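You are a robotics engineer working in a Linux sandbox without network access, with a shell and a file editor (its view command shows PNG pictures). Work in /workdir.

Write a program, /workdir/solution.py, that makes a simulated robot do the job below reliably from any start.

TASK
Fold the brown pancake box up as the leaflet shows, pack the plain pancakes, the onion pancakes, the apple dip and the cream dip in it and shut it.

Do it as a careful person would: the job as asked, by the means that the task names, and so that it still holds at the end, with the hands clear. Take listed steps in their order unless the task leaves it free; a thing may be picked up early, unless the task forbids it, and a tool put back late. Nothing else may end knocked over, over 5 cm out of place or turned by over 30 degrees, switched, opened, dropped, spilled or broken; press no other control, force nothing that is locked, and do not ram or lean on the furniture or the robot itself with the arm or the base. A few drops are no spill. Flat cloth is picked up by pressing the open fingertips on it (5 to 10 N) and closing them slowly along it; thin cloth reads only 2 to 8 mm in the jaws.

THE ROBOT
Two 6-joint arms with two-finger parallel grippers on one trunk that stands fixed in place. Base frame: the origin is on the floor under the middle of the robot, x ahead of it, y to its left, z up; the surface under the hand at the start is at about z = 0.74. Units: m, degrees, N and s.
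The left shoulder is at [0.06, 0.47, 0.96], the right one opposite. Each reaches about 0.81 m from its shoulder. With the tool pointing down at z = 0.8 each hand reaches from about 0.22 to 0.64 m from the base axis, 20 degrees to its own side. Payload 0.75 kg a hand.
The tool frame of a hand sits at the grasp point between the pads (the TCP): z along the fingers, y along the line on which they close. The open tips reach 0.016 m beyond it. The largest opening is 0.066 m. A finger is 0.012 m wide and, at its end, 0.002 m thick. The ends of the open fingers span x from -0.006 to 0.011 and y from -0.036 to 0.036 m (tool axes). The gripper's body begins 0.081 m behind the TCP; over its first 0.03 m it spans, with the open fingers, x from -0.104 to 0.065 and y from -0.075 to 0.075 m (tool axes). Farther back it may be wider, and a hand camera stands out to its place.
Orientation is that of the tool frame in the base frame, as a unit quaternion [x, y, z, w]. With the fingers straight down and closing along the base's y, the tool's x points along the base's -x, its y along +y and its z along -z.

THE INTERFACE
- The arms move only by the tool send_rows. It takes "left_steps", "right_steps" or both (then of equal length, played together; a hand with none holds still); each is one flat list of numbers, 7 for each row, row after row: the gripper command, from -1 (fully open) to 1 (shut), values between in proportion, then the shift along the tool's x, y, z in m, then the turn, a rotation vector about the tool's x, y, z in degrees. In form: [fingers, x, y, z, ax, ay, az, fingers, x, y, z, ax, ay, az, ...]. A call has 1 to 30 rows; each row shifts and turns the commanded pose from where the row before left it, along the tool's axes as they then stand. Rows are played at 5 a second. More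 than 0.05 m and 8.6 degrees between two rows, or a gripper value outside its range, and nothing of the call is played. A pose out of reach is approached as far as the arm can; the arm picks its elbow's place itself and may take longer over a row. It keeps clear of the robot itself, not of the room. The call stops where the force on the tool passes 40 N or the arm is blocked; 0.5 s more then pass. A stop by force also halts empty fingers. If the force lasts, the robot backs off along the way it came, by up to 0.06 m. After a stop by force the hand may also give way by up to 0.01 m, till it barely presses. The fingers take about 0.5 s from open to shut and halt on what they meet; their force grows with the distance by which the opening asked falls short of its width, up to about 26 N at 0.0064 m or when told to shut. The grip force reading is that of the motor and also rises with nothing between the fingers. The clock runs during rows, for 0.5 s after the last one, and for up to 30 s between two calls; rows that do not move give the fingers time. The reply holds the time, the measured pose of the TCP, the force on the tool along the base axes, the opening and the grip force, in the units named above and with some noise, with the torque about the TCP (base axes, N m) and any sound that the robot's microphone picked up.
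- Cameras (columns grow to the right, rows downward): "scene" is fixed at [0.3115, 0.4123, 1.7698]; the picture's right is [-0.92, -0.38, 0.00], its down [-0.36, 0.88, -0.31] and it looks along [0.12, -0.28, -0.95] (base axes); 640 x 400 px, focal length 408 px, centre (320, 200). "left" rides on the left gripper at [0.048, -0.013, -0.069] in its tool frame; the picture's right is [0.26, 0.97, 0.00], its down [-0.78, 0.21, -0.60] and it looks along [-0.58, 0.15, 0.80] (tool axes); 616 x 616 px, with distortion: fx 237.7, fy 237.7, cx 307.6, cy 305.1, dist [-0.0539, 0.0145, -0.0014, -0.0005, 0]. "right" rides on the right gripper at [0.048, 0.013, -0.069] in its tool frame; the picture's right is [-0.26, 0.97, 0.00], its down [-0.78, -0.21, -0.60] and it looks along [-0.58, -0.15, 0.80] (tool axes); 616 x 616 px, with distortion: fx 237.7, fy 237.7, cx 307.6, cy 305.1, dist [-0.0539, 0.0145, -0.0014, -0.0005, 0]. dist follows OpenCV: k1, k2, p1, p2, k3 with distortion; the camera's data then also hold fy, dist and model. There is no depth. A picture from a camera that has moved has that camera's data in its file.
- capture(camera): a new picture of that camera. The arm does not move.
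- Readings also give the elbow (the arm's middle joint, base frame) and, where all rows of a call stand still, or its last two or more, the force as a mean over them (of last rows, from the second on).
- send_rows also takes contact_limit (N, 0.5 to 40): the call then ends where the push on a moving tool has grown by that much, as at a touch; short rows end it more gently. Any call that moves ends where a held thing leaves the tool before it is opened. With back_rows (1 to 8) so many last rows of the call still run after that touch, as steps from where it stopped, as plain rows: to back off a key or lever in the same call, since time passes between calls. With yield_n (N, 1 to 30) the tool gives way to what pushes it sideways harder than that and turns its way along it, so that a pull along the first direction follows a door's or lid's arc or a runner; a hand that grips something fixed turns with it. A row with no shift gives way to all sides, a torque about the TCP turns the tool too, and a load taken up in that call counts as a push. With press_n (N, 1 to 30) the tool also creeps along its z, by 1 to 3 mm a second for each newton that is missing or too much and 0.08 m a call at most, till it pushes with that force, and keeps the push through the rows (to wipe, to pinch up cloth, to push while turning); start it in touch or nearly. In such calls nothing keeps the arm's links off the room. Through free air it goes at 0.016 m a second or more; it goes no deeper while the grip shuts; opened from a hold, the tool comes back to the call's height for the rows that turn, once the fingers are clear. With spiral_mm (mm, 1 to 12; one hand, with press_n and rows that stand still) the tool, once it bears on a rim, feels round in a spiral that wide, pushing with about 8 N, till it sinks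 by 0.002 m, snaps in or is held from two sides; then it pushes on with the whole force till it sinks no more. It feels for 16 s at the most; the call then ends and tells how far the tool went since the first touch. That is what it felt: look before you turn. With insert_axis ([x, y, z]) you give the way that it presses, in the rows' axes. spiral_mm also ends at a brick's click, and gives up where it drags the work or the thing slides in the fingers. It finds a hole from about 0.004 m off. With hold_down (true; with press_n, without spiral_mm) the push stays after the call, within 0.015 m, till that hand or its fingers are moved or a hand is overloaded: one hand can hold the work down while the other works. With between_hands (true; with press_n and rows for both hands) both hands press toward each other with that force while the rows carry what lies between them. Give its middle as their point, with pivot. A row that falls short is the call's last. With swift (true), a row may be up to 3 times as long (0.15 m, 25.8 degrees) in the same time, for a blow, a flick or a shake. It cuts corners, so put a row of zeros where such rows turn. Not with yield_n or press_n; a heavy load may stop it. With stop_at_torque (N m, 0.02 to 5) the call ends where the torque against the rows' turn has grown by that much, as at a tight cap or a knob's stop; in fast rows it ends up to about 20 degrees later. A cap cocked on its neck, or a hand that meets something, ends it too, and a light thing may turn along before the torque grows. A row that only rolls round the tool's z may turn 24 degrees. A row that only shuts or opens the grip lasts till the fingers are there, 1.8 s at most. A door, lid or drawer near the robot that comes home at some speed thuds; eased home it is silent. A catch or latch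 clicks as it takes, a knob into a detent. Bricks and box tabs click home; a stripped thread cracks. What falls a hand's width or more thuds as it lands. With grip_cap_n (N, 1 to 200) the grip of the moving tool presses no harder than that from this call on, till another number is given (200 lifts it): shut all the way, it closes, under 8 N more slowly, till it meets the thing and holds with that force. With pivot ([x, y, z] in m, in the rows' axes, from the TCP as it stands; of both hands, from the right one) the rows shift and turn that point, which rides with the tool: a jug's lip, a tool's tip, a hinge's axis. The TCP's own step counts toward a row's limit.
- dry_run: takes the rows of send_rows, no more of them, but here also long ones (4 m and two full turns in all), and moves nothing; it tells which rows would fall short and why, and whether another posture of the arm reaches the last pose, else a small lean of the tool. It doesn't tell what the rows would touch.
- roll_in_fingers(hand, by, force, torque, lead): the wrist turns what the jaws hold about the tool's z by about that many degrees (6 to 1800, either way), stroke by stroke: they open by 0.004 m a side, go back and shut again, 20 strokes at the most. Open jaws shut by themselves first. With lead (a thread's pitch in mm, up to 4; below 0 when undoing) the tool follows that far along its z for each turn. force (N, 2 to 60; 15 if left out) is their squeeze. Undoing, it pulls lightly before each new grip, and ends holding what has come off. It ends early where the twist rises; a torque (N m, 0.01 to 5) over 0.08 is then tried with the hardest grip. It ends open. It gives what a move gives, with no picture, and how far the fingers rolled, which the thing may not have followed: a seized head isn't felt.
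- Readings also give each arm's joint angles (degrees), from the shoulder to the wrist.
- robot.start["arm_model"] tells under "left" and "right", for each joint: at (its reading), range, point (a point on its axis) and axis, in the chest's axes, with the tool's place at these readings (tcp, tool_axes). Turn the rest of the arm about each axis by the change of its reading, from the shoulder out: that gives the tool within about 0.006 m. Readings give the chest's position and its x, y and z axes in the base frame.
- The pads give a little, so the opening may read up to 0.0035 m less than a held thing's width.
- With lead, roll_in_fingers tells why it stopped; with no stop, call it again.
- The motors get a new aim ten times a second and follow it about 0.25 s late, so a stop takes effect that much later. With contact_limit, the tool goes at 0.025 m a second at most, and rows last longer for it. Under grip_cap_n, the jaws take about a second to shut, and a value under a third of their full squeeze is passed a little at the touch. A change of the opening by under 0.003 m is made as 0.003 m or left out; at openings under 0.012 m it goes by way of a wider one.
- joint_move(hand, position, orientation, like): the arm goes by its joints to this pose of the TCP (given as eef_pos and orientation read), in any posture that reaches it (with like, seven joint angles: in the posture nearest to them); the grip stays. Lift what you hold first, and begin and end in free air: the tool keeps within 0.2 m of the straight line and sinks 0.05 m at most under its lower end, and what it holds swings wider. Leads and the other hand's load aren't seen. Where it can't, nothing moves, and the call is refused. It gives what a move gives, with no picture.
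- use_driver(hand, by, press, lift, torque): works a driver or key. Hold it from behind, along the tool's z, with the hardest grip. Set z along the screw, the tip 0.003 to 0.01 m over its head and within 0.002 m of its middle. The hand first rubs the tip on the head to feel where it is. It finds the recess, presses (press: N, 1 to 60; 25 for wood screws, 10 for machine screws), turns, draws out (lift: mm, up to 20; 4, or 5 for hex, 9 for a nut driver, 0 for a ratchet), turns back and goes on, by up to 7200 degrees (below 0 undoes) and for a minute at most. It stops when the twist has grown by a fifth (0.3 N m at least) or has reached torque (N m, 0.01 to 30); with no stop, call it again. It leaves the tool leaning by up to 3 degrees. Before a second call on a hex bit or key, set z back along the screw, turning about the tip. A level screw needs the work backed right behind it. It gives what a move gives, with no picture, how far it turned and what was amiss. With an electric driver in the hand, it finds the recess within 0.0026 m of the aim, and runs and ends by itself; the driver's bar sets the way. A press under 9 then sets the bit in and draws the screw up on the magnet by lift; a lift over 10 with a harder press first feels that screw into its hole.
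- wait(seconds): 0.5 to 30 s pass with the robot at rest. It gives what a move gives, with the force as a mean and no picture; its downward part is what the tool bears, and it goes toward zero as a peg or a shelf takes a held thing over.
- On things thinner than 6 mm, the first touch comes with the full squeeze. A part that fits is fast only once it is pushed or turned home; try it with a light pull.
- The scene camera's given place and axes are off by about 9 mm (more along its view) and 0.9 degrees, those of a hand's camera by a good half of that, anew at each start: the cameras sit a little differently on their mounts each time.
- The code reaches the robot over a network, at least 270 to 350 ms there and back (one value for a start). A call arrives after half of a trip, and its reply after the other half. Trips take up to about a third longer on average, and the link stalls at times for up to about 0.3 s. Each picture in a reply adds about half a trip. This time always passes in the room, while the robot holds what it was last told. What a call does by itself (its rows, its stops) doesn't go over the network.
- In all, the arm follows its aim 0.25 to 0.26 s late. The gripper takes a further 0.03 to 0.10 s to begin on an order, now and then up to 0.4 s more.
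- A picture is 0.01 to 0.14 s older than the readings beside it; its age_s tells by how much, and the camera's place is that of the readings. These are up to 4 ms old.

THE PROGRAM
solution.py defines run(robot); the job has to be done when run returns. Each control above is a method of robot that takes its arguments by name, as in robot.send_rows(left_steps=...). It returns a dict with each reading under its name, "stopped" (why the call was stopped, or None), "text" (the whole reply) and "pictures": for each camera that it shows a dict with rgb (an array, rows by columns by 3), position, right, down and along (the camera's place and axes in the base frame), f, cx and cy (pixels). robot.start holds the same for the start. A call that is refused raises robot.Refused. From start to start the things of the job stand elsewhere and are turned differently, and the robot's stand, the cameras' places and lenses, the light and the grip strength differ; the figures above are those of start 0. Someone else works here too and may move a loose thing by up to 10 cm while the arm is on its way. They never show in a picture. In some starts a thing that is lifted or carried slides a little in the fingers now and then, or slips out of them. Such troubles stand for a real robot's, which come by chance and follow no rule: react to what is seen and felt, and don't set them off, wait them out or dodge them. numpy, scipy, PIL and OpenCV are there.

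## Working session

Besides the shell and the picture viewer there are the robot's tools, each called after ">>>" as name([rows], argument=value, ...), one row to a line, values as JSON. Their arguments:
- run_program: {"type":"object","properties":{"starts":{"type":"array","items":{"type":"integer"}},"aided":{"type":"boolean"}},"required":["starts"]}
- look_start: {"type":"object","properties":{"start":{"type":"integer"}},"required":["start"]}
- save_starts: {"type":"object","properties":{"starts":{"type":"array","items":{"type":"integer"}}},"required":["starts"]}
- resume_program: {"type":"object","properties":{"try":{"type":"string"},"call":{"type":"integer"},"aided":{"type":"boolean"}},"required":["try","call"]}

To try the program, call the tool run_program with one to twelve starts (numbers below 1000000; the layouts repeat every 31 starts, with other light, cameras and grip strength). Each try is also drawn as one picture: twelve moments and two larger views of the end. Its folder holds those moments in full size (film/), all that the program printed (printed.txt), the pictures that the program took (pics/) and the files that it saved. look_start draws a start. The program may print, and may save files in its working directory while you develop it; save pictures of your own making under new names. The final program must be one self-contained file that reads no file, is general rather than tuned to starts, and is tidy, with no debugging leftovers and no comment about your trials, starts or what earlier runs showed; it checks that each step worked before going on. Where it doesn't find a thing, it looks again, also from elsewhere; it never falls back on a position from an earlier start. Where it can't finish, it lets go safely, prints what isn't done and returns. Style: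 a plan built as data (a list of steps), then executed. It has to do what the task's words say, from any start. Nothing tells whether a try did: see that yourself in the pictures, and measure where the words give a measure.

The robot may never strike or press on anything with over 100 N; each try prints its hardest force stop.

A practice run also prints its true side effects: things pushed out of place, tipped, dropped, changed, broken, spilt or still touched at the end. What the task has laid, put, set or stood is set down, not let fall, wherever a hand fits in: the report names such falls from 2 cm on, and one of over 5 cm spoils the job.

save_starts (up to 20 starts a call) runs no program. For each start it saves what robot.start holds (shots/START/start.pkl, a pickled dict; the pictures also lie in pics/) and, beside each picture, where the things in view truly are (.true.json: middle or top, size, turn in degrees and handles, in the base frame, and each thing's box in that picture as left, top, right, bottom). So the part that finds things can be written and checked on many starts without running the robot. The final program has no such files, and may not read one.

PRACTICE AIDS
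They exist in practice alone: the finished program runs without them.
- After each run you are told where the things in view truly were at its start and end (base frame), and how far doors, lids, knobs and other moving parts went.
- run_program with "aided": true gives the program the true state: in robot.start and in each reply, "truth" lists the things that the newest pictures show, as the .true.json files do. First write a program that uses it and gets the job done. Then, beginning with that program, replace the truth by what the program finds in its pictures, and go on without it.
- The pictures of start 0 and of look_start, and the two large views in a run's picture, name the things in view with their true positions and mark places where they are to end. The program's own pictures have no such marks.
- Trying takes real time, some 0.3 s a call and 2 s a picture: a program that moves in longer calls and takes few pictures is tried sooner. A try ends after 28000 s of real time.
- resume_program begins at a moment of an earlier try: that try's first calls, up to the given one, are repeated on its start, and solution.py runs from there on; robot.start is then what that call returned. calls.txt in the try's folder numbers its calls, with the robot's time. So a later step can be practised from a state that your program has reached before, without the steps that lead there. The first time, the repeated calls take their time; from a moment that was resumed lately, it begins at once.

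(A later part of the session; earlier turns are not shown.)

```bash
cd /workdir && cat src/i_plan.py && cat fin.py && cat mk.py
```

```text
# ---------------------------------------------------------------- the plan

TRIES = 4


class Step:
    """A part of the job: what it is called and what is done, how the right hand holds the box meanwhile,
    the folds that pictures have to show afterwards, and how many steps are gone back where it fails."""

    def __init__(self, what, action, *values, hold=None, shows=(), back=0):
        self.what, self.action, self.values = what, action, values
        self.hold, self.shows, self.back = hold, dict(shows), back

    def amiss(self, box):
        return ", ".join(f"the {panel} stands at {box.folds[panel]:.0f} degrees"
                         for panel, (least, most) in self.shows.items() if not least <= box.folds[panel] <= most)


def lift_inner_wall(end, finger, hold):
    return Step(f"lift the {end} inner wall", Closer.pinch_up, "left inner", (-237.7, -32), 0, finger, 65, 9,
                hold=hold, shows={"left inner": (8, 60)})


def end_steps(end, hold):
    """The ears and the double wall of the end that lies at the left hand."""
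    return [
        Step(f"swing in the {end} back ear", Closer.swing_ear, "back", hold=hold),
        Step(f"swing in the {end} front ear", Closer.swing_ear, "front", hold=hold, back=1,
             shows={"left back ear": (60, 125), "left front ear": (60, 125)}),
        Step(f"square the {end} back ear", Closer.square_ear, "back", hold=hold, back=2),
        Step(f"square the {end} front ear", Closer.square_ear, "front", hold=hold, back=2),
        Step(f"stand the long walls upright for the {end} end", Closer.stand_walls, hold=hold),
        Step(f"raise the {end} outer wall", Closer.raise_side, hold=hold),
        Step(f"roll the {end} inner wall down", Closer.roll_side, hold=hold, back=1),
        Step(f"press the {end} tabs home", Closer.press_side, hold=hold, back=3),
    ]


PLAN = [
    Step("find the flat box", Closer.find_box),
    Step("lift the left back ear", Closer.pinch_up, "left back ear", (-EAR_EDGE, 94), 0, -1, 60, 6,
         shows={"left back ear": (10, 60)}),
    Step("raise the back wall", Closer.raise_back_wall, shows={"back wall": (35, 100)}, back=1),
    lift_inner_wall("left", -1, "flap"),
    Step("lift the front wall", Closer.pinch_up, "front wall", (55, -WALL_EDGE), 90, 1, 65, 10, 46,
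         hold="flap", shows={"front wall": (10, 100)}),
    Step("raise the front wall", Closer.push_wall, "front wall", 135, hold="flap", shows={"front wall": (50, 100)}),
    Step("crease the front wall", Closer.crease_wall, "front wall", hold="flap"),
    Step("crease the back wall", Closer.crease_wall, "back wall", hold="flap"),
    *end_steps("left", "flap"),
    Step("turn the box round", Closer.move_box, TURNED),
    lift_inner_wall("right", 1, "wall"),
    *end_steps("right", "wall"),
    Step("turn the box back", Closer.move_box, COUNTER),
    *[Step(f"pack the {name}", Closer.pack, name) for name in PLACES],
    Step("bend the lid's end flap", Closer.bend_tuck, hold="wall", shows={"tuck": (45, 100)}),
    Step("bend the lid's left wing", Closer.swing_wing, hold="wall", shows={"left wing": (78, 115)}),
    Step("bend the lid's right wing", Closer.swing_far_wing, shows={"right wing": (78, 115)}),
    Step("lower the lid", Closer.lower_lid, hold="rim", shows={"lid": (25, 70)}),
    Step("shut the lid", Closer.tuck_in, hold="rim", shows={"lid": (86, 96)}),
    Step("take the hands away", Closer.rest),
]


def perform(job, step):
    """Do a step and check it."""
    if step.hold != job.held:
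        if job.held:
            job.unhold()
        if not job.seen:
            job.inspect()
        if step.hold:
            job.hold(step.hold)
    job.seen = False
    step.action(job, *step.values)
    if step.shows:
        job.inspect(*step.shows)
        require(not step.amiss(job.box), step.amiss(job.box))


def achieve(job, step):
    """Try a step. Where it fails, let go and find the box again. Tell whether its result has come about."""
    before = job.box
    try:
        perform(job, step)
        return True
    except (Trouble, job.robot.Refused) as trouble:
        print(f"Could not {step.what}: {trouble}.")
    job.let_go()
    if job.box.mirror == before.mirror:
        job.box = job.box.but(before.folds)
    if job.calibrated:
        job.inspect(*step.shows, *job.box.loose_walls, "left outer", lost=True)
    return bool(step.shows) and not step.amiss(job.box)


def run(robot):
    job, index, failures = Closer(robot), 0, Counter()
    job, index = resumed(job)  # dev
    try:
        while index < len(PLAN):
            job.next = index; mark(f"{index}" + "'" * sum(failures.values()), PLAN[index].what)  # dev
            if achieve(job, PLAN[index]):
                index += 1
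            else:
                failures[index] += 1
                require(failures[index] < TRIES, f"{TRIES} tries to {PLAN[index].what} have failed")
                index -= PLAN[index].back
        print("The box is folded, packed and shut.")
    except Trouble as trouble:
        job.let_go()
        print(f"Stopped, since {trouble}. Not done: {'; '.join(step.what for step in PLAN[index:])}.")
#!/usr/bin/env python3
# fin.py : the final program, without the development lines
import glob,re,py_compile,sys
src=''.join(open(f).read() for f in sorted(glob.glob('/workdir/src/[a-y]_*.py')))
out=[l for l in src.split('\n') if not l.endswith('# dev') and not re.match(r'\s*say\(',l)]
path=sys.argv[1] if len(sys.argv)>1 else '/workdir/solution.py'
open(path,'w').write('\n'.join(out)); py_compile.compile(path,doraise=True); print(len(out),'lines')
#!/usr/bin/env python3
# mk.py exp.py [run mark]
import sys,glob,pickle,base64,zlib,py_compile
src=''.join(open(f).read() for f in sorted(glob.glob('/workdir/src/[a-y]_*.py')))
src=src.replace('Closer(robot), 0,','None, 0,')
state=None
if len(sys.argv)>2:
    d=glob.glob(f'/workdir/runs/{sys.argv[2]}*')[0]; m=pickle.load(open(d+'/marks.pkl','rb'))[sys.argv[3]]
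    state=base64.b64encode(zlib.compress(pickle.dumps(m))).decode(); print('resume',d.split('/')[-1],'call',m[0])
open('/workdir/solution.py','w').write(src+f'STATE={state!r}\n'+open('/workdir/dev/harness.py').read()+open(sys.argv[1]).read())
py_compile.compile('/workdir/solution.py',doraise=True)
```

```bash
cd /workdir && cat src/a_base.py src/b_arm.py
```

```text
import copy
import re
from collections import Counter
from contextlib import suppress
from functools import cached_property

import cv2
import numpy as np
from scipy.ndimage import map_coordinates
from scipy.optimize import least_squares
from scipy.spatial.transform import Rotation

MM = 0.001
TABLE = 0.740
UP = np.array([0.0, 0.0, 1.0])
HANDS = ("left", "right")


class Trouble(Exception):
    """A step could not be done."""


class Stalled(Trouble):
    """A move was stopped before its end."""


def require(condition, complaint, kind=Trouble):
    if not condition:
        raise kind(complaint)


# ---------------------------------------------------------------- geometry

def unit(v):
    v = np.asarray(v, float)
    return v / np.linalg.norm(v)


def cos(degrees):
    return np.cos(np.radians(degrees))


def sin(degrees):
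    return np.sin(np.radians(degrees))


def turn(axis, degrees):
    x, y, z = unit(axis)
    k = np.array([[0, -z, y], [z, 0, -x], [-y, x, 0]])
    return np.eye(3) + sin(degrees) * k + (1 - cos(degrees)) * k @ k


def rotvec(R):
    return Rotation.from_matrix(R).as_rotvec(degrees=True)


def from_rotvec(v):
    return Rotation.from_rotvec(v, degrees=True).as_matrix()


def orthonormal(M):
    u, _, v = np.linalg.svd(M)
    return u @ v


def frame(z, y):
    """Tool axes with the fingers along z, closing as nearly as possible along y."""
    z = unit(z)
    y = unit(np.asarray(y, float) - z * np.dot(y, z))
    return np.column_stack([np.cross(y, z), y, z])


def heading(azimuth, dip=0.0):
    return np.array([cos(azimuth) * cos(dip), sin(azimuth) * cos(dip), -sin(dip)])


def pointing(azimuth, dip, roll=0.0, lean=0.0):
    """Tool axes for fingers pointing this way. Unrolled, they close in the upright plane, the +y finger on top;
    lean swings them about the line on which they close."""
    return frame(heading(azimuth, dip), heading(azimuth, dip - 90)) @ turn([0, 1, 0], lean) @ turn(UP, roll)


def sweep(first, last, step):
    """Values from first to last, both included, no more than step apart."""
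    return np.linspace(first, last, int(np.ceil(abs(last - first) / step)) + 1)


def ramp(x, xs, ys):
    return float(np.interp(x, xs, ys))


# ---------------------------------------------------------------- the arms

MOVING_JOINTS = [0, 1, 3, 4, 5, 6]
JOINT_GIVE = np.array([0.7, 0.21, 0.15, 1.0, 0.35, 0.8])  # degrees per N m
FULL_GAP = 66.0
HARD_PUSH = 35.0  # N
TIP = np.array([2.5, 0.0, 16.0]) * MM
PALM = np.array([0.0, 0.0, -50.0]) * MM


def fingertip(side, gap):
    """The end of the +y (1) or -y (-1) finger's pad, in tool axes."""
    return TIP + [0, side * gap / 2 * MM, 0]


class Pose:
    """A wanted state of a hand: its point 'at' (tool axes) lies at 'place'; gap in mm, push in N.
    Mirrored axes give the mirror image of a pose, in which the fingers change places."""

    def __init__(self, place, axes, gap, at=TIP, push=(0, 0, 0)):
        swap = np.array([1, np.sign(np.linalg.det(axes)), 1])
        self.place, self.axes, self.gap = np.array(place, float), axes * swap, gap
        self.at, self.push = at * swap, np.array(push, float)

    @property
    def tcp(self):
        return self.place - self.axes @ self.at

    def but(self, shift=0.0, **changes):
        values = {**vars(self), **changes}
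        values["place"] = values["place"] + shift
        return Pose(**values)

    def swung(self, centre, R):
        return self.but(place=centre + R @ (self.place - centre), axes=R @ self.axes)

    def aloft(self, height=115):
        """The same pose, raised to at least so many mm over the table."""
        return self.but(shift=UP * max(TABLE + height * MM - self.place[2], 0))

    def backed(self, mm):
        return self.but(shift=-self.axes[:, 2] * mm * MM, push=(0, 0, 0))

    def toward(self, other, step, degrees=6.0):
        """Poses on the straight way to another, this one left out."""
        start = self.tcp + self.axes @ other.at
        swing = rotvec(other.axes @ self.axes.T)
        n = max(1, int(np.ceil(max(np.linalg.norm(other.place - start) / (step * MM), np.linalg.norm(swing) / degrees,
                                   np.linalg.norm(other.push - self.push) / 5) - 1e-6)))
        return [Pose(start + (other.place - start) * k, from_rotvec(swing * k) @ self.axes,
                     self.gap + (other.gap - self.gap) * k, other.at, self.push + (other.push - self.push) * k)
                for k in np.arange(1, n + 1) / n]


class Chain:
    """Kinematics of one arm."""

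    def __init__(self, model, chest):
        self.at = np.array(model["at"])[MOVING_JOINTS]
        self.points = np.array(model["point"])[MOVING_JOINTS] + chest
        self.axes = np.array([unit(a) for a in np.array(model["axis"])[MOVING_JOINTS]])
        self.limits = np.array(model["range"])[MOVING_JOINTS] + [1.5, -1.5]
        self.tcp = np.array(model["tcp"]) + chest
        self.tool = orthonormal(np.array(model["tool_axes"]).T)

    def corrected(self, offsets, shift):
        """The same arm with its joints truly so many degrees beyond their readings and its foot shifted."""
        other = copy.copy(self)
        other.at, other.points, other.tcp = self.at - offsets, self.points + shift, self.tcp + shift
        return other

    def links(self, q):
        """The TCP's place and axes, and each joint's place and axis."""
        R, t = np.eye(3), np.zeros(3)
        points, axes = np.zeros((6, 3)), np.zeros((6, 3))
        for i in range(6):
            points[i], axes[i] = R @ self.points[i] + t, R @ self.axes[i]
            R = R @ turn(self.axes[i], q[i] - self.at[i])
            t = points[i] - R @ self.points[i]
        return R @ self.tcp + t, R @ self.tool, points, axes

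    def pose(self, q):
        return self.links(q)[:2]

    def solve(self, p, R, q):
        """Joint angles for a pose, starting from q, and by how much they miss it.
        Once a joint is at its limit, the hand's turn gives way before its place does."""
        q, free = np.array(q, float), np.ones(6, bool)
        for _ in range(40):
            here, axes_now, points, axes = self.links(q)
            lever = 0.2 if free.all() else 0.015
            miss = np.r_[p - here, lever * np.radians(rotvec(R @ axes_now.T))]
            J = np.hstack([np.cross(axes, here - points), lever * axes]).T * free
            step = np.degrees(np.linalg.solve(J.T @ J + 1e-6 * np.eye(6), J.T @ miss))
            if np.abs(step).max() < 0.002:
                break
            wanted = q + step * min(1, 20 / np.abs(step).max())
            q = np.clip(wanted, *self.limits.T)
            free &= q == wanted
        return q, np.linalg.norm(miss)

    def placed(self, q, at, place):
        """These joint angles, with shoulder and elbow changed so that a point of the hand comes to a place."""
        q = np.array(q, float)
        for _ in range(30):
            p, R, points, axes = self.links(q)
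            J = np.cross(axes[:3], p + R @ at - points[:3]).T
            step = np.degrees(np.linalg.solve(J.T @ J + 1e-5 * np.eye(3), J.T @ (place - p - R @ at)))
            if np.abs(step).max() < 0.02:
                break
            q[:3] = np.clip(q[:3] + step * min(1, 25 / np.abs(step).max()), *self.limits[:3].T)
        return q

    def posture(self, p, R):
        """Joint angles for a pose with the wrist bent down, and by how much they miss it."""
        wrist = self.tool.T @ (self.points[4] - self.tcp)
        q = self.placed([0, 10, 90, 0, 0, 0], wrist, p + R @ wrist)
        _, flat, _, axes = self.links(q)
        basis = orthonormal(np.column_stack([axes[3], axes[4], np.cross(axes[3], axes[4])]))
        a, b, c = Rotation.from_matrix(basis.T @ R @ flat.T @ basis).as_euler("XYX", degrees=True)
        q[3:] = (np.array([a, b, c * np.sign(axes[5] @ axes[3])]) + 180) % 360 - 180
        return self.solve(p, R, np.clip(q, *self.limits.T))

    def give(self, q, force):
        """By how much the joints' aims have to lead for the fingertips to push with this force."""
        p, R, points, axes = self.links(q)
        return (np.cross(p + R @ TIP - points, force) * axes).sum(1) * JOINT_GIVE

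    def play(self, q):
        """Where each joint's aim has to lie for it to stand at q: middle and half width of its friction band."""
        p, R, points, axes = self.links(q)
        load = np.zeros(6)
        masses = [(6, p + R @ [-0.01, 0, -0.11], 0.9), (4, points[3], 0.7), (2, (points[1] + 2 * points[2]) / 3, 0.8)]
        for n, place, kg in masses:
            load[:n] += (np.cross(place - points[:n], -9.81 * kg * UP) * axes[:n]).sum(1)
        sag = np.array([0, -0.166, 0.109, 0, 0.024, 0]) + np.array([0, -0.119, -0.152, -0.436, -0.182, 0]) * load
        band = np.array([0.147, 0.141, 0.28, 0.14, 0.19, 0.13]) + np.array([0, 0.075, 0, 0, 0, 0]) * np.abs(load)
        return sag, band


class Arm:
    """One arm: moves through wanted true poses, allowing for joint offsets, sag and friction."""

    def __init__(self, robot, name):
        self.robot, self.name = robot, name
        self.partner, self.unsure, self.clicks = None, False, 0
        self.told = self.chain = Chain(robot.start["arm_model"][name], np.array(robot.start["chest position"]))
        self.read(robot.start)
        self.settle(FULL_GAP)
        (p, R), (place, axes) = self.read_pose, camera_pose(robot.start["pictures"][name])
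        self.told_mount = self.mount = (R.T @ (place - p), R.T @ axes)

    def read(self, reply):
        n = self.name
        self.read_pose = (np.array(reply[n + "_eef_pos"]), Rotation.from_quat(reply[n + "_orientation"]).as_matrix())
        self.q = self.told.solve(*self.read_pose, np.array(reply[n + "_joint angles"])[MOVING_JOINTS])[0]
        self.force = np.array(reply[n + "_force"])
        self.opening = reply[n + "_opening"] / MM
        self.clicks += sum(line.count("click") for line in reply.get("text", "").splitlines() if line.startswith("heard"))

    def settle(self, gap, aim=None):
        """Take the arm's present place as its goal."""
        self.aim = aim or self.read_pose
        self.q_goal, self.drift, self.lead = self.q.copy(), np.zeros(6), np.zeros(6)
        self.goal = Pose(*self.pose, gap, at=np.zeros(3))

    @property
    def pose(self):
        return self.chain.pose(self.q)

    def point(self, at=TIP):
        p, R = self.pose
        return p + R @ at

    @property
    def miss(self):
        """From the goal to where the hand has got to."""
        return self.point(self.goal.at) - self.goal.place

    def look(self):
        picture = self.robot.capture(camera=self.name)["pictures"][self.name]
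        place, axes = camera_pose(picture)
        R = axes @ self.told_mount[1].T
        view = View(picture, self.told.solve(place - R @ self.told_mount[0], R, self.q)[0])
        return view.carried(self.chain, self.mount)

    def look_from(self, pose):
        self.travel(pose, rest=2)
        return self.look()

    def reached(self, pose, solution):
        if solution[1] > 0.002:
            raise Trouble(f"the {self.name} arm does not reach {np.round(pose.place, 3)}")
        return solution[0]

    def joints(self, pose, near):
        return self.reached(pose, self.chain.solve(pose.tcp, pose.axes, near))

    def row(self, pose, q):
        lead = self.told.give(q, pose.push)
        self.drift = np.clip(self.drift + (q + lead - self.q_goal - self.lead) / 0.12, -1, 1)
        sag, band = self.told.play(q)
        p, R = self.told.pose(q + lead + sag + band * self.drift)
        old_p, old_R = self.aim
        self.aim, self.q_goal, self.lead, self.goal = (p, R), q, lead, pose
        return [np.clip(1 - 2 * pose.gap / FULL_GAP, -1, 1), *(old_R.T @ (p - old_p)), *rotvec(old_R.T @ R)]

    def play(self, track, laden=False, **options):
        """Play pairs of a pose and its joint angles, a row each. Unless the hand is laden, the move goes on
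        where something leaves the fingers."""
        while track:
            rows, track = track[:30], track[30:]
            steps = [float(x) for pose, q in rows for x in self.row(pose, q)]
            try:
                reply = self.robot.send_rows(**{self.name + "_steps": steps}, **options)
            except self.robot.Refused as why:
                self.halted(self.opening)
                raise Trouble(f"the {self.name} arm's move was refused: {why}")
            self.read(reply)
            self.partner.read(reply)
            why, miss = reply["stopped"], np.linalg.norm(self.miss)
            if why:
                row = re.search(r"row (\d+)", why)
                (pose, q), *later = rows[min(int(row[1]) if row else 30, len(rows)) - 1:]
                self.halted(pose.gap)
                self.partner.resume()
                require("left the tool" in why and not laden, f"the {self.name} arm was held up: {why}", Stalled)
                track = [(part, self.joints(part, q)) for part in self.goal.toward(pose, 10)] + later + track
            elif "out of reach" in reply["text"]:
                self.halted(self.goal.gap)
                require(miss < 7 * MM, f"the {self.name} arm does not get to its place")

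    def halted(self, gap):
        """A stop leaves the aim where the hand barely presses."""
        self.settle(gap, self.told.pose(self.q + self.told.play(self.q)[0]))
        self.unsure = True

    def resume(self):
        """The other hand's stop has stopped this one too: press again if it did."""
        goal = self.goal
        self.halted(goal.gap)
        if goal.push.any():
            self.move(goal)

    def move(self, *poses, step=20.0, rest=0, **options):
        """Go through poses on straight lines, by step mm a row at most."""
        track = [(self.goal, self.q_goal)]
        for key in poses:
            for pose in track[-1][0].toward(key, step):
                last, q = track[-1]
                parts = np.abs(self.joints(pose, q) - q).max() / 12
                for part in last.toward(pose, step, 6.0 / parts) if parts > 1 else [pose]:
                    track.append((part, self.joints(part, track[-1][1])))
        self.play(track[1:] + track[-1:] * rest, **options)

    def press(self, poses, enough=lambda: False):
        """Go through poses that push ever harder, until that is enough or nears what the arm may exert."""
        with suppress(Stalled):
            for pose in poses:
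                self.move(pose, step=1.5, rest=1)
                say("press", self)
                if enough() or np.linalg.norm(self.force) > HARD_PUSH:
                    break

    def travel(self, *poses, rest=0):
        """Go through poses in free air: the hand on straight lines, the wrist joint by joint."""
        if self.unsure or np.linalg.norm(self.miss) > 0.008:
            with suppress(self.robot.Refused):
                self.anchor(self.goal, self.q_goal)
        track = [(self.goal, self.q_goal)]
        for key in poses:
            start, end = track[-1][1], self.reached(key, self.chain.posture(key.tcp, key.axes))
            first, last = (p + R @ PALM for p, R in map(self.chain.pose, (start, end)))
            way = [self.chain.placed(start + (end - start) * k, PALM, first + (last - first) * k) for k in np.linspace(0, 1, 17)]
            places, turns = zip(*map(self.chain.pose, way))
            rows = np.cumsum([0] + [max(np.linalg.norm(places[i + 1] - places[i]) / 0.04, np.abs(way[i + 1] - way[i]).max() / 14,
                                        np.linalg.norm(rotvec(turns[i + 1] @ turns[i].T)) / 7, 1e-3) for i in range(16)])
            for row in sweep(0, rows[-1], 1)[1:-1]:
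                q = np.array([np.interp(row, rows, angles) for angles in np.transpose(way)])
                track.append((Pose(*self.chain.pose(q), key.gap, np.zeros(3)), q))
            track.append((key, end))
        self.play(track[1:] + track[-1:] * rest)

    def grip(self, gap, rows=3, cap=200):
        self.play([(self.goal.but(gap=gap), self.q_goal)] * rows, grip_cap_n=cap)

    def anchor(self, pose, q=None):
        """Go to a pose by the robot's own joint move, after which its aim is known exactly."""
        q = self.reached(pose, self.chain.posture(pose.tcp, pose.axes)) if q is None else q
        p, R = self.told.pose(q)
        self.read(self.robot.joint_move(hand=self.name, position=list(p), like=list(np.insert(q, 2, 0)),
                                        orientation=list(Rotation.from_matrix(R).as_quat())))
        self.settle(self.goal.gap, (p, R))
        self.unsure = False
```

```bash
cd /workdir && cat src/c_box.py src/e_job.py; cat dev/harness.py; cat ex/full.py
```

```text
# ---------------------------------------------------------------- the box

# Box axes: x along the long side, y toward the lid, z up; mm, from the middle of the floor, on the table.
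CARD = 3.0
WALL_CREASE, EAR_CREASE, SIDE_CREASE, RIM_CREASE, INNER_CREASE = 69.0, 100.0, 103.3, 166.3, 173.2
LID_CREASE, WING_CREASE, TUCK_CREASE = 131.7, 92.5, 266.3
WALL_EDGE, EAR_EDGE, INNER_EDGE, WING_EDGE, TUCK_EDGE = 131.0, 165.2, 235.0, 146.8, 324.0
SIDES = {"left": -1, "right": 1}


def both_sides(half):
    return half + [(-x, y) for x, y in reversed(half)]


def blank_panels():
    """Each panel's parent, the way from its crease to its far edge, its crease's distance and its flat outline."""
    panels = {
        "floor": (None, None, 0, both_sides([(SIDE_CREASE, -69), (SIDE_CREASE, 69)])),
        "front wall": ("floor", (0, -1), WALL_CREASE,
                       both_sides([(2, -121), (8, -124.5), (11, -131), (100, -131), (100, -69)])),
        "back wall": ("floor", (0, 1), WALL_CREASE, both_sides([(100, 69), (100, LID_CREASE)])),
        "lid": ("back wall", (0, 1), LID_CREASE, both_sides([(92.5, LID_CREASE), (92.5, TUCK_CREASE)])),
        "tuck": ("lid", (0, 1), TUCK_CREASE,
                 both_sides([(88.3, TUCK_CREASE), (88.3, 304), (83.5, 315.5), (75, 322), (65, TUCK_EDGE)])),
    }
    ear = [(100, 71), (162, 71), (165.2, 75), (165.2, 114), (140.5, 126.6), (100, 129.7)]
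    inner = [(173.2, 66), (235, 63), (235, 50), (237.7, 47), (237.7, 25), (235, 22)]
    wing = [(92.5, 133), (99, 134.8), (111, 141), (122, 150.5), (134, 167), (146.8, 190), (146.8, 241.3), (92.5, 260.5)]
    for side, s in SIDES.items():
        for name, parent, crease, outline in [
            ("front ear", "front wall", EAR_CREASE, [(x, -y) for x, y in ear]),
            ("back ear", "back wall", EAR_CREASE, ear),
            ("outer", "floor", SIDE_CREASE, [(103.3, -69), (166.3, -69), (166.3, 69), (103.3, 69)]),
            ("rim", side + " outer", RIM_CREASE, [(166.3, -66), (173.2, -66), (173.2, 66), (166.3, 66)]),
            ("inner", side + " rim", INNER_CREASE, inner + [(x, -y) for x, y in reversed(inner)]),
            ("wing", "lid", WING_CREASE, wing),
        ]:
            panels[f"{side} {name}"] = (parent, (s, 0), crease, [(s * x, y) for x, y in outline])
    return panels


PANELS = blank_panels()


class Box:
    """Where the box stands and how far each panel is folded. With mirror -1 its right end is called the left one."""

    def __init__(self, x, y, yaw, folds=None, mirror=1):
        self.x, self.y, self.yaw, self.mirror = x, y, yaw, mirror
        self.folds = dict(folds or dict.fromkeys(PANELS, 0.0))

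    def but(self, folds=(), **changes):
        return Box(**{**vars(self), **changes, "folds": {**self.folds, **dict(folds)}})

    def mirrored(self):
        other = {"left": "right", "right": "left"}
        folds = {" ".join(other.get(word, word) for word in name.split()): fold for name, fold in self.folds.items()}
        return self.but(folds, mirror=-self.mirror)

    @property
    def loose_walls(self):
        """The long walls that have been raised, so long as no end wall holds them."""
        held = any(self.folds[side + " outer"] > 80 for side in SIDES)
        return [wall for wall in ("front wall", "back wall") if self.folds[wall] > 10 and not held]

    @property
    def axes(self):
        return turn(UP, self.yaw) * [self.mirror, 1, 1]

    def at(self, x, y, z=0.0):
        return np.array([self.x, self.y, TABLE]) + self.axes @ [x, y, z] * MM

    def shifted(self, x, y):
        return self.but(x=self.at(x, y)[0], y=self.at(x, y)[1])

    def local(self, point):
        return (np.asarray(point) - self.at(0, 0)) @ self.axes / MM

    def pointing(self, *angles, **more):
        return self.axes @ pointing(*angles, **more)

    def placing(self, name):
        """The turn and shift that take a panel's flat coordinates, in m, to the base frame."""
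        parent, outward, crease, _ = PANELS[name]
        if parent is None:
            return self.axes, self.at(0, 0)
        R, t = self.placing(parent)
        hinge = np.array([*np.multiply(outward, crease), CARD / 2]) * MM
        fold = turn(np.cross([*outward, 0], UP), self.folds[name])
        return R @ fold, t + R @ (hinge - fold @ hinge)

    def on(self, name, x, y, z=CARD / 2):
        R, t = self.placing(name)
        return R @ [x, y, z] * MM + t

    def carry(self, name, pose):
        """A pose given in a panel's flat coordinates, as it lies with the panel folded."""
        R, t = self.placing(name)
        return pose.but(place=R @ pose.place + t, axes=R @ pose.axes)

    def toward(self, other, step=8.0, degrees=4.0):
        """States on the way to another, this one left out."""
        angles = [other.yaw - self.yaw] + [other.folds[name] - self.folds[name] for name in PANELS]
        n = max(1, int(np.ceil(max(np.hypot(other.x - self.x, other.y - self.y) / (step * MM),
                                   np.abs(angles).max() / degrees))))
        return [Box(self.x + (other.x - self.x) * k, self.y + (other.y - self.y) * k, self.yaw + angles[0] * k,
                    {name: self.folds[name] + angle * k for name, angle in zip(PANELS, angles[1:])}, self.mirror)
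                for k in np.arange(1, n + 1) / n]

    def outline(self, name, z=CARD / 2):
        R, t = self.placing(name)
        flat = np.array(PANELS[name][3], float)
        return np.c_[flat, np.full(len(flat), z)] * MM @ R.T + t




# ---------------------------------------------------------------- finding the box

REST = {"left": Pose([0.30, 0.56, 0.96], pointing(0, 90, -90), FULL_GAP),
        "right": Pose([0.33, -0.25, 0.99], pointing(0, 90, -90), FULL_GAP)}

# Where a hand looks at the box from: shift (m), height (m), azimuth, dip and roll.
SURVEYS = {"left": [(-0.06, 0.0, 0.20, 0, 90, -90), (0.02, -0.10, 0.15, 70, 90, -90), (0.03, 0.0, 0.13, 30, 55, 90),
                    (0.10, 0.08, 0.17, -150, 90, -90), (0.02, 0.14, 0.15, -80, 90, -90), (0.0, 0.05, 0.12, -90, 50, 180),
                    (0.03, 0.0, 0.13, -80, 55, 90), (0.0, 0.04, 0.13, 150, 70, 90)],
           "right": [(0.0, -0.02, 0.20, 90, 90, -90), (0.05, -0.05, 0.16, 135, 90, -90), (0.0, 0.06, 0.22, 20, 55, 135),
                     (-0.04, -0.02, 0.15, 50, 90, -90), (0.05, 0.08, 0.12, 100, 40, 0), (0.0, 0.10, 0.15, 90, 40, 90)]}
OVERHEAD = 280  # mm: clear of the upright lid
OVERVIEWS = [(0.01, 0.0, OVERHEAD * MM, 0, 72, -90), (0.0, 0.06, OVERHEAD * MM, -30, 80, -90)]
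LID_FLAPS = {"tuck", "left wing", "right wing"}


def viewpoints(centre, looks):
    return [Pose([centre[0] + x, centre[1] + y, TABLE + height], pointing(*angles), FULL_GAP) for x, y, height, *angles in looks]


class Finder:
    """Keeps track of the box. The worker is the arm at what is called the box's left end; the other one holds it."""

    def __init__(self, robot):
        self.robot = robot
        self.left, self.right = Arm(robot, "left"), Arm(robot, "right")
        self.left.partner, self.right.partner = self.right, self.left
        self.worker, self.box, self.tubs = self.left, Box(0.38, 0.25, -90), {}
        self.calibrated = self.seen = False
        self.holder = self.held = self.carried = None

    @property
    def near_box(self):
        """The nearest place to the box round which the left hand can move freely."""
        return np.clip(self.box.x, 0.36, 0.42), np.clip(self.box.y, 0.14, 0.36)

    def search_scene(self):
        self.box = search(View(self.robot.capture(camera="scene")["pictures"]["scene"]), self.box, 220, 180)[0]

    def survey(self, arm, centre):
        """Look at the blank from all sides, to learn the arm's errors and the blank's place as this arm finds it."""
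        poses = viewpoints(centre, SURVEYS[arm.name])
        arm.anchor(poses[0])
        views = [arm.look_from(pose) for pose in poses]
        box, matches = calibrate(arm, views, search(views[0], self.box, 130, 48)[0])
        arm.settle(FULL_GAP, arm.aim)
        arm.travel(REST[arm.name])
        print(arm.name, "agree", np.array([agreement([view], box) for view in views]), "box", box.x, box.y, box.yaw)  # dev
        require(matches > 500 and min(agreement([view], box) for view in views) > 0.72, "the flat box does not show clearly")
        return box

    def find_box(self):
        """Find the flat blank and make both arms agree on its place."""
        self.search_scene()
        self.box = self.survey(self.left, self.near_box)
        seen = self.survey(self.right, (0.36, 0.0))
        twist = self.box.yaw - seen.yaw
        foot = self.right.chain.points[0]
        shift = self.box.at(0, 0) - foot - turn(UP, twist) @ (seen.at(0, 0) - foot)
        print("twist", twist, "shift", shift * 1e3)  # dev
        require(abs(twist) < 3 and np.linalg.norm(shift) < 20 * MM, "the two hands find the box in different places")
        self.right.chain = self.right.chain.corrected(np.eye(6)[0] * twist * self.right.chain.axes[0, 2], shift)
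        self.right.settle(FULL_GAP, self.right.aim)
        self.calibrated = True

    def locate(self, views, *panels):
        """Fit where the box stands and how far these panels are folded; tell whether the pictures bear that out."""
        free = list(dict.fromkeys([*panels, *self.box.loose_walls]))
        box, matches = fit_box(views, self.box, free)
        for panel in dict.fromkeys(panels):
            fold = likeliest_fold(views, box, panel)
            if abs(fold - box.folds[panel]) > 12:
                print("scan", panel, fold)  # dev
                box, matches = max((box, matches), fit_box(views, box.but({panel: fold}), free),
                                   key=lambda fit: agreement(views, fit[0]))
        if matches < 25 or agreement(views, box) < 0.72:
            return False
        self.box = box
        return True

    def end_views(self, with_lid):
        first = ((-215, -10, 240), 38) if with_lid else ((-150, -10, 140), 65)
        return [self.left.look_from(Pose(self.box.at(*place), self.box.pointing(0, dip, 90), FULL_GAP))
                for place, dip in [first, ((-200, -20, 120), 48)]]

    def overviews(self):
        self.left.travel(self.left.goal.aloft(OVERHEAD))
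        views = [self.left.look_from(pose) for pose in viewpoints(self.near_box, OVERVIEWS)]
        self.left.travel(REST["left"].aloft(OVERHEAD), REST["left"])
        return views

    def look_down(self, *panels):
        """Seek the box in pictures from above; tell whether it shows in them."""
        views = self.overviews()
        self.box = search(views[0], self.box, 130, 48)[0]
        return self.locate(views, *panels, *["lid"] * bool(self.box.folds["back wall"] > 30))

    def inspect(self, *panels, lost=False):
        """Find the box and these folds anew: from its left end where that will do, else from above, else from afar."""
        end_on = not lost and self.box.folds["back wall"] > 30 and self.box.axes[1, 0] < -0.95 and not LID_FLAPS & set(panels)
        if not (end_on and self.locate(self.end_views("lid" in panels), *panels) or self.look_down(*panels)):
            self.search_scene()
            require(self.look_down(*panels), "the box is not to be found")
        self.seen = True
        say("looked")
# ======== dev harness
import pickle,base64,zlib,re as _re
np.set_printoptions(precision=2,suppress=True,linewidth=220)
class Logged:
    def __init__(s,robot,base):
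        s._r=robot; s.start=robot.start; s.Refused=robot.Refused; s.log=[('start',{},robot.start)]; s.n=base; s.T={}; s.seen=[]; s.clock=robot.start.get('clock',0); s.upd(robot.start)
    def upd(s,r):
        s.clock=r.get('clock',s.clock)
        if 'truth' in r: s.seen=[]
        for t in r.get('truth',[]): n=t['name'].replace('brown pancake box','').strip() or 'box'; s.T[n]=t; s.seen.append(n)
    def __getattr__(s,name):
        f=getattr(s._r,name)
        def call(**kw):
            r=f(**kw); s.n+=1; s.log.append((name,kw,r)); s.upd(r)
            if r.get('stopped'): print(f'#{s.n} STOP',r['stopped'][:200])
            for l in r.get('text','').splitlines():
                if _re.search('reach|sound|click|heard|thud',l) and name!='capture': print(f'#{s.n} NOTE',l[:200])
            return r
        return call
def plain(o):
    if isinstance(o,Logged): return '@robot'
    if type(o).__name__ in ('Arm','Chain','Pose','Box','Job','Finder','Folder','Packer','Closer','Tub'): return {'@':type(o).__name__,**{k:plain(v) for k,v in vars(o).items() if k not in ('partner','worker','carried','holder')}}
    if isinstance(o,dict): return {k:plain(v) for k,v in o.items()}
    if isinstance(o,(list,tuple)): return type(o)(plain(v) for v in o)
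    return None if type(o).__name__=='View' else o
def unplain(o,robot):
    if isinstance(o,str) and o=='@robot': return robot
    if isinstance(o,dict) and '@' in o:
        x=object.__new__(TOP() if o['@'] in ('Job','Finder','Folder','Packer','Closer') else globals()[o['@']]); vars(x).update({k:unplain(v,robot) for k,v in o.items() if k!='@'})
        if o['@']=='Box': vars(x).setdefault('mirror',1)
        if o['@']=='Arm': vars(x).setdefault('unsure',True); vars(x).setdefault('clicks',0)
        if isinstance(x,Finder):
            x.left.partner,x.right.partner=x.right,x.left; x.worker=x.left; x.carried=None
            for k,v in dict(calibrated=True,seen=False,held=None).items(): vars(x).setdefault(k,v)
            x.holder=x.right if x.held else None
        return x
    if isinstance(o,dict): return {k:unplain(v,robot) for k,v in o.items()}
    if isinstance(o,(list,tuple)): return type(o)(unplain(v,robot) for v in o)
    return o
MARKS={}; J=None; HIDE=[]
def TOP(): return Closer
def mark(name,what=''): MARKS[name]=(J.robot.n,plain(J)); print(f'== {name} {what} #{J.robot.n} t={J.robot.clock:.0f}',state())
def true_box():
    b=J.robot.T['box']; return Box(*b['centre'][:2],b['yaw'],{n:tf(n) for n in PANELS})
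def tf(n):
    n={'tuck':'tuck flap'}.get(n,n).replace('outer','outer wall').replace('inner','inner wall').replace('rim','wall top').replace('wing','lid wing')
    return J.robot.T.get(n,{}).get('now',0.0)
def state():
    r=J.robot
    if 'box' not in r.T or J.box is None: return ''
    W=''
    for w in ('back','front'):
        for n in (f'left {w} ear',f'right {w} ear'):
            if n in r.seen and f'{w} wall' not in r.seen:
                a=np.array(r.T[n]['axis'])@turn(UP,r.T['box']['yaw']); a=a*np.sign(a[2]+1e-9); W+=f"{w[0]}w~{np.degrees(np.arctan2(a[2],a[1]*(1 if w=='back' else -1))):.0f} "; break
    b=r.T['box']; d=(np.array([*b['centre'][:2],0])-J.box.at(0,0))@turn(UP,-82)/MM
    return f"d({d[0]:.0f},{d[1]:.0f},{(b['yaw']-J.box.yaw+180)%360-180:.0f}) "+(f"tilt{b['tilt']} " if b['tilt'] else '')+W+' '.join(f"{''.join(w[0] for w in n.split())}={r.T[n]['now']:.0f}" for n in sorted(r.seen) if abs(r.T[n].get('now',0))>1.5 and not any(w in n for w in HIDE))
def say(label,arm=None):
    a=arm or J.left; B=J.box.axes; f=lambda v,k=0: '('+','.join(f'{x:.{k}f}' for x in v)+')'
    print(f"#{J.robot.n} {label} {a.name[0]}{f(J.box.local(a.point(a.goal.at)))} e{f(a.miss@B/MM,1)} F{f(a.force@B)} op{a.opening:.1f} |",state())
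final_run=run
def resumed(job): return J,getattr(J,'next',0)
def run(robot):
    global J
    base,saved=pickle.loads(zlib.decompress(base64.b64decode(STATE))) if STATE else (0,None)
    robot=Logged(robot,base); J=unplain(saved,robot) if saved else TOP()(robot)
    try: main(J)
    except Trouble as e: print('TROUBLE',e)
    finally: mark('end'); pickle.dump(robot.log,open('log.pkl','wb')); pickle.dump(MARKS,open('marks.pkl','wb'))
def main(j): final_run(j.robot)
```

```bash
cd /workdir && grep -n "" runs/068_start12/printed.txt | awk -F: '$0 ~ /lower the lid/ {p=1} p' | cut -c1-260 | head -120
```

```text
302:== 34 lower the lid #544 t=1440 d(6,2,-0) bw~89 fw~89 lbe=90 lfe=90 liw=85 llw=87 low=90 lwt=95 rlw=94 tf=64
303:#547 hold r(99,-16,66) e(-1.3,-1.3,0.3) F(1,0,27) op59.5 | d(6,2,-0) bw=89 fw=90 rbe=90 rfe=90 riw=86 rlw=94 row=90 rwt=95 tf=64
304:#549 behind l(-17,92,177) e(2.8,-0.8,4.8) F(2,4,5) op0.0 | d(6,2,-0) bw~89 fw=90 llw=87 rbe=90 rfe=90 riw=86 rlw=94 row=90 rwt=95 tf=64
305:#550 broken l(-17,31,170) e(3.2,-1.2,1.5) F(9,15,0) op0.0 | d(6,2,-0) bw~91 fw=90 llw=87 l=20 rbe=90 rfe=90 riw=86 rlw=94 row=90 rwt=95 tf=64
306:#551 lowered l(-18,-12,143) e(2.2,0.5,4.4) F(8,11,1) op0.0 | d(6,2,-0) bw~91 fw~89 llw=88 lwt=94 l=46 rbe=90 rfe=90 riw=86 rlw=94 row=90 rwt=95 tf=64
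307:#552 far l(-17,-32,112) e(2.6,-1.0,2.9) F(1,3,6) op0.0 | d(6,2,-0) bw~91 fw=90 llw=88 l=65 rbe=90 rfe=90 riw=86 rlw=94 row=90 rwt=95 tf=64
308:#553 eased l(-20,14,163) e(-0.4,-0.5,2.4) F(-8,-10,-2) op0.0 | d(6,2,-0) bw~91 fw=90 llw=87 l=35 rbe=90 rfe=90 riw=86 rlw=94 row=90 rwt=95 tf=64
309:  fit [-6.3 -2.  -0.6] [0.2 0.2 0.1] 301 agree 0.95 lid 36+-0
310:#559 looked l(-200,-15,122) e(1.4,0.4,1.7) F(-1,4,2) op65.8 | d(5,9,0) bw~91 fw=90 llw=87 lwt=94 l=35 rbe=90 rfe=90 riw=86 rlw=94 row=90 rwt=95
311:== 35 shut the lid #559 t=1489 d(5,9,0) bw~91 fw=90 llw=87 lwt=94 l=35 rbe=90 rfe=90 riw=86 rlw=94 row=90 rwt=95
312:#563 astride l(-18,-4,135) e(1.6,-0.7,2.8) F(8,10,0) op56.0 | d(5,9,0) bw~91 fw=90 llw=88 l=49 rbe=90 rfe=90 riw=86 rlw=94 row=90 rwt=95 tf=70
313:#564 astride l(-18,-10,129) e(1.7,-2.2,2.0) F(8,6,1) op49.4 | d(5,9,0) bw~91 fw=90 llw=88 l=54 rbe=90 rfe=90 riw=86 rlw=94 row=90 rwt=95 tf=83
314:#565 astride l(-18,-16,123) e(2.2,-4.4,1.1) F(9,6,-2) op42.6 | d(5,9,0) bw~91 fw=90 llw=88 l=59 rbe=90 rfe=90 riw=86 rlw=94 row=90 rwt=95 tf=96
315:#566 astride l(-17,-22,111) e(2.6,-3.3,1.5) F(1,-2,8) op42.7 | d(5,9,0) bw~91 fw=90 llw=88 l=65 rbe=90 rfe=90 riw=86 rlw=94 row=90 rwt=95 tf=97
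316:#567 astride l(-17,-22,111) e(3.1,1.2,10.5) F(-4,-8,22) op42.1 | d(5,9,0) bw~90 fw=91 llw=88 l=66 rbe=90 rfe=90 riw=86 rlw=94 row=90 rwt=95 tf=98
317:#568 astride l(-17,-19,109) e(3.0,7.3,19.0) F(-15,-12,27) op42.8 | d(5,9,0) bw~87 fw=90 llw=88 l=70 rbe=90 rfe=90 riw=86 rlw=94 row=90 rwt=95 tf=93
318:#569 freed l(-23,-29,82) e(-2.7,-0.3,-1.4) F(-7,-6,2) op66.0 | d(5,9,0) bw~91 fw=90 lfe=90 l=81 rbe=90 rfe=90 riw=86 rlw=94 row=90 rwt=95 tf=64
319:#570 down l(-23,-31,72) e(-2.7,-0.7,3.4) F(-3,-3,18) op65.2 | d(5,9,0) bw~91 fw=91 lfe=90 l=87 rbe=90 rfe=90 riw=86 rlw=94 row=90 rwt=95 tf=46
320:#571 pushed l(-23,-31,71) e(-2.6,-0.9,3.0) F(-2,-3,20) op65.5 | d(5,10,0) bw~91 fw=91 lfe=90 l=87 rbe=90 rfe=90 riw=85 rlw=94 row=90 rwt=95 tf=42
321:#572 off l(-21,-35,119) e(-0.7,-0.6,1.1) F(-0,0,-7) op66.0 | d(5,10,0) bw~91 fw=91 llw=88 l=64 rbe=90 rfe=90 riw=85 rlw=94 row=90 rwt=95 tf=50
322:  fit [ 0.5 -0.1 -0.2] [0.2 0.2 0.2] 262 agree 0.66 lid 86+-1
323:scan lid 57
324:  fit [-0.4 -0.1 -0. ] [0.2 0.2 0.2] 297 agree 0.79 lid 56+-0
325:#580 looked l(-200,-20,122) e(-0.2,0.9,2.1) F(-1,2,5) op66.0 | d(5,10,1) bw=91 fw=91 lbe=90 lfe=90 liw=85 llw=88 low=90 lwt=94 l=54 tf=50
326:Could not shut the lid: the lid stands at 56 degrees.
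327:  fit [-3.3  4.2  0.4] [0.2 0.2 0.1] 359 agree 0.88 lid 55+-0 left outer 90+-0
328:#592 looked l(-361,-95,225) e(-0.3,0.9,5.3) F(-0,1,6) op66.0 | d(6,5,0) bw~91 fw~91 lbe=90 lfe=90 liw=85 llw=88 low=90 lwt=94 l=54 rlw=94 tf=50
329:== 35' shut the lid #592 t=1565 d(6,5,0) bw~91 fw~91 lbe=90 lfe=90 liw=85 llw=88 low=90 lwt=94 l=54 rlw=94 tf=50
330:#595 hold r(99,-16,66) e(-1.4,-1.3,0.4) F(2,-2,26) op59.5 | d(6,5,0) bw=91 fw=91 l=54 rbe=90 rfe=90 riw=85 rlw=94 row=90 rwt=95 tf=50
331:#599 astride l(-18,-12,124) e(1.7,-1.8,0.1) F(9,9,-1) op55.4 | d(6,5,0) bw~90 fw=91 llw=88 l=57 rbe=90 rfe=90 riw=85 rlw=94 row=90 rwt=95 tf=73
332:#600 astride l(-18,-13,123) e(2.0,-2.6,-0.4) F(9,7,-1) op50.0 | d(6,5,0) bw~90 fw=91 llw=88 l=58 rbe=90 rfe=90 riw=85 rlw=94 row=90 rwt=95 tf=86
333:#601 astride l(-18,-16,121) e(2.4,-4.1,-0.5) F(9,5,-1) op42.7 | d(6,5,-1) bw~89 fw=91 llw=88 l=60 rbe=90 rfe=90 riw=85 rlw=94 row=90 rwt=95 tf=99
334:#602 astride l(-17,-23,111) e(3.4,-3.5,1.3) F(1,-3,8) op42.7 | d(6,5,-1) bw~89 fw=91 llw=88 l=67 rbe=90 rfe=90 riw=85 rlw=94 row=90 rwt=95 tf=99
335:#603 astride l(-16,-22,110) e(3.9,1.7,9.7) F(-3,-8,20) op42.2 | d(6,5,-1) bw~88 fw=91 llw=88 l=68 rbe=90 rfe=90 riw=85 rlw=94 row=90 rwt=95 tf=100
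336:#604 astride l(-16,-20,109) e(3.7,6.8,18.4) F(-13,-12,26) op42.6 | d(6,5,-1) bw~85 fw=90 llw=88 l=71 rbe=90 rfe=90 riw=85 rlw=94 row=90 rwt=95 tf=96
337:#605 freed l(-22,-29,82) e(-2.5,-1.0,-1.2) F(-7,-5,2) op65.8 | d(6,5,-1) bw~91 fw=89 lfe=90 l=81 rbe=90 rfe=90 riw=85 rlw=94 row=90 rwt=95 tf=64
338:#606 down l(-22,-30,71) e(-2.0,0.1,3.4) F(-3,-3,17) op64.9 | d(6,5,-1) bw~91 fw=91 lfe=90 l=87 rbe=90 rfe=90 riw=85 rlw=94 row=90 rwt=95 tf=47
339:#607 pushed l(-22,-30,71) e(-1.9,-0.0,2.9) F(-3,-2,20) op65.1 | d(6,6,-1) bw~91 fw=91 lfe=90 l=87 rbe=90 rfe=90 riw=85 rlw=94 row=90 rwt=95 tf=43
340:#608 off l(-22,-34,119) e(-1.6,0.2,1.1) F(-0,0,-7) op65.6 | d(6,6,-1) bw~91 fw=91 llw=88 l=63 rbe=90 rfe=90 riw=85 rlw=94 row=90 rwt=95 tf=50
341:  fit [-2.9 -1.6 -0.9] [0.2 0.2 0.2] 265 agree 0.76 lid 91+-7
342:scan lid 57
343:  fit [-0.5 -0.1 -0. ] [0.2 0.2 0.2] 298 agree 0.80 lid 58+-0
344:#616 looked l(-200,-19,123) e(0.8,1.1,3.3) F(-1,2,4) op65.5 | d(4,10,0) bw=91 fw=91 lbe=90 lfe=90 liw=86 llw=88 low=90 lwt=94 l=55 tf=50
345:Could not shut the lid: the lid stands at 58 degrees.
346:  fit [ 1.8 -1.4  0.4] [0.2 0.2 0.1] 368 agree 0.88 lid 57+-0 left outer 89+-0
347:#628 looked l(-360,-100,225) e(0.0,1.5,5.4) F(-0,-0,5) op65.5 | d(5,5,-0) bw~91 fw=91 lbe=90 lfe=90 liw=86 llw=88 low=90 lwt=94 l=55 tf=50
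348:== 35'' shut the lid #628 t=1649 d(5,5,-0) bw~91 fw=91 lbe=90 lfe=90 liw=86 llw=88 low=90 lwt=94 l=55 tf=50
349:#631 hold r(98,-17,66) e(-1.7,-1.7,0.5) F(7,-9,31) op59.5 | d(5,5,-0) bw=91 fw=91 l=55 rbe=90 rfe=90 riw=85 rlw=94 row=90 rwt=95 tf=50
350:#635 astride l(-18,-15,121) e(2.0,-2.1,0.2) F(8,8,-2) op56.0 | d(5,5,-0) bw~91 fw=91 llw=88 l=58 rbe=90 rfe=90 riw=85 rlw=94 row=90 rwt=95 tf=74
351:#636 astride l(-18,-15,120) e(2.1,-2.9,-0.7) F(9,6,-2) op50.9 | d(5,5,-0) bw~90 fw=91 llw=88 l=60 rbe=90 rfe=90 riw=85 rlw=94 row=90 rwt=95 tf=87
352:#637 astride l(-17,-16,120) e(2.9,-3.4,-0.7) F(9,6,-1) op43.9 | d(5,5,-0) bw~89 fw=91 llw=88 l=62 rbe=90 rfe=90 riw=85 rlw=94 row=90 rwt=95 tf=100
353:#638 astride l(-16,-23,110) e(3.5,-3.6,0.3) F(2,-0,7) op44.0 | d(5,5,-0) bw~89 fw=91 llw=88 l=67 rbe=90 rfe=90 riw=85 rlw=94 row=90 rwt=95 tf=99
354:#639 astride l(-16,-25,102) e(4.2,-1.2,1.6) F(0,-4,5) op39.4 | d(5,5,-0) bw~89 fw=91 llw=88 l=72 rbe=90 rfe=90 riw=85 rlw=94 row=90 rwt=95 tf=102
355:#640 astride l(-20,-27,91) e(-0.2,-0.4,0.2) F(-5,-5,2) op40.6 | d(5,5,-0) bw~91 fw=90 llw=89 l=77 rbe=90 rfe=90 riw=85 rlw=94 row=90 rwt=95 tf=99
356:#641 freed l(-22,-29,82) e(-2.3,-0.4,-1.7) F(-7,-5,1) op66.0 | d(5,5,-0) bw~91 fw=90 lfe=90 l=81 rbe=90 rfe=90 riw=85 rlw=94 row=90 rwt=95 tf=97
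357:#642 down l(-21,-30,67) e(-1.5,-0.1,-1.4) F(1,2,7) op66.0 | d(5,5,-0) bw~91 fw=90 lfe=90 l=90 rbe=90 rfe=90 riw=85 rlw=94 row=90 rwt=95 tf=90
358:#643 pushed l(-22,-31,65) e(-1.6,-0.4,-3.3) F(-2,-2,8) op66.0 | d(5,5,-0) bw~91 fw=90 lfe=90 l=91 rbe=90 rfe=90 riw=85 rlw=94 row=90 rwt=95 tf=88
359:#644 off l(-19,-35,119) e(0.8,-0.2,0.8) F(1,1,-7) op66.0 | d(5,5,-0) bw~91 fw=89 lwt=94 l=91 rbe=90 rfe=90 riw=85 rlw=94 row=90 rwt=95 tf=89
360:  fit [-2.9 -0.8 -0.2] [0.2 0.2 0.1] 424 agree 0.99 lid 87+-0
361:#652 looked l(-200,-16,122) e(0.6,1.9,2.3) F(-0,3,5) op66.0 | d(5,8,0) bw=91 fw=89 lbe=90 lfe=90 liw=86 llw=89 low=90 lwt=94 l=91 tf=89
362:== 36'' take the hands away #652 t=1708 d(5,8,0) bw=91 fw=89 lbe=90 lfe=90 liw=86 llw=89 low=90 lwt=94 l=91 tf=89
363:The box is folded, packed and shut.
364:== end  #654 t=1714 d(5,8,0) bw~91 fw=89 lbe=90 lfe=90 liw=86 llw=89 low=90 lwt=94 l=91 tf=89
```

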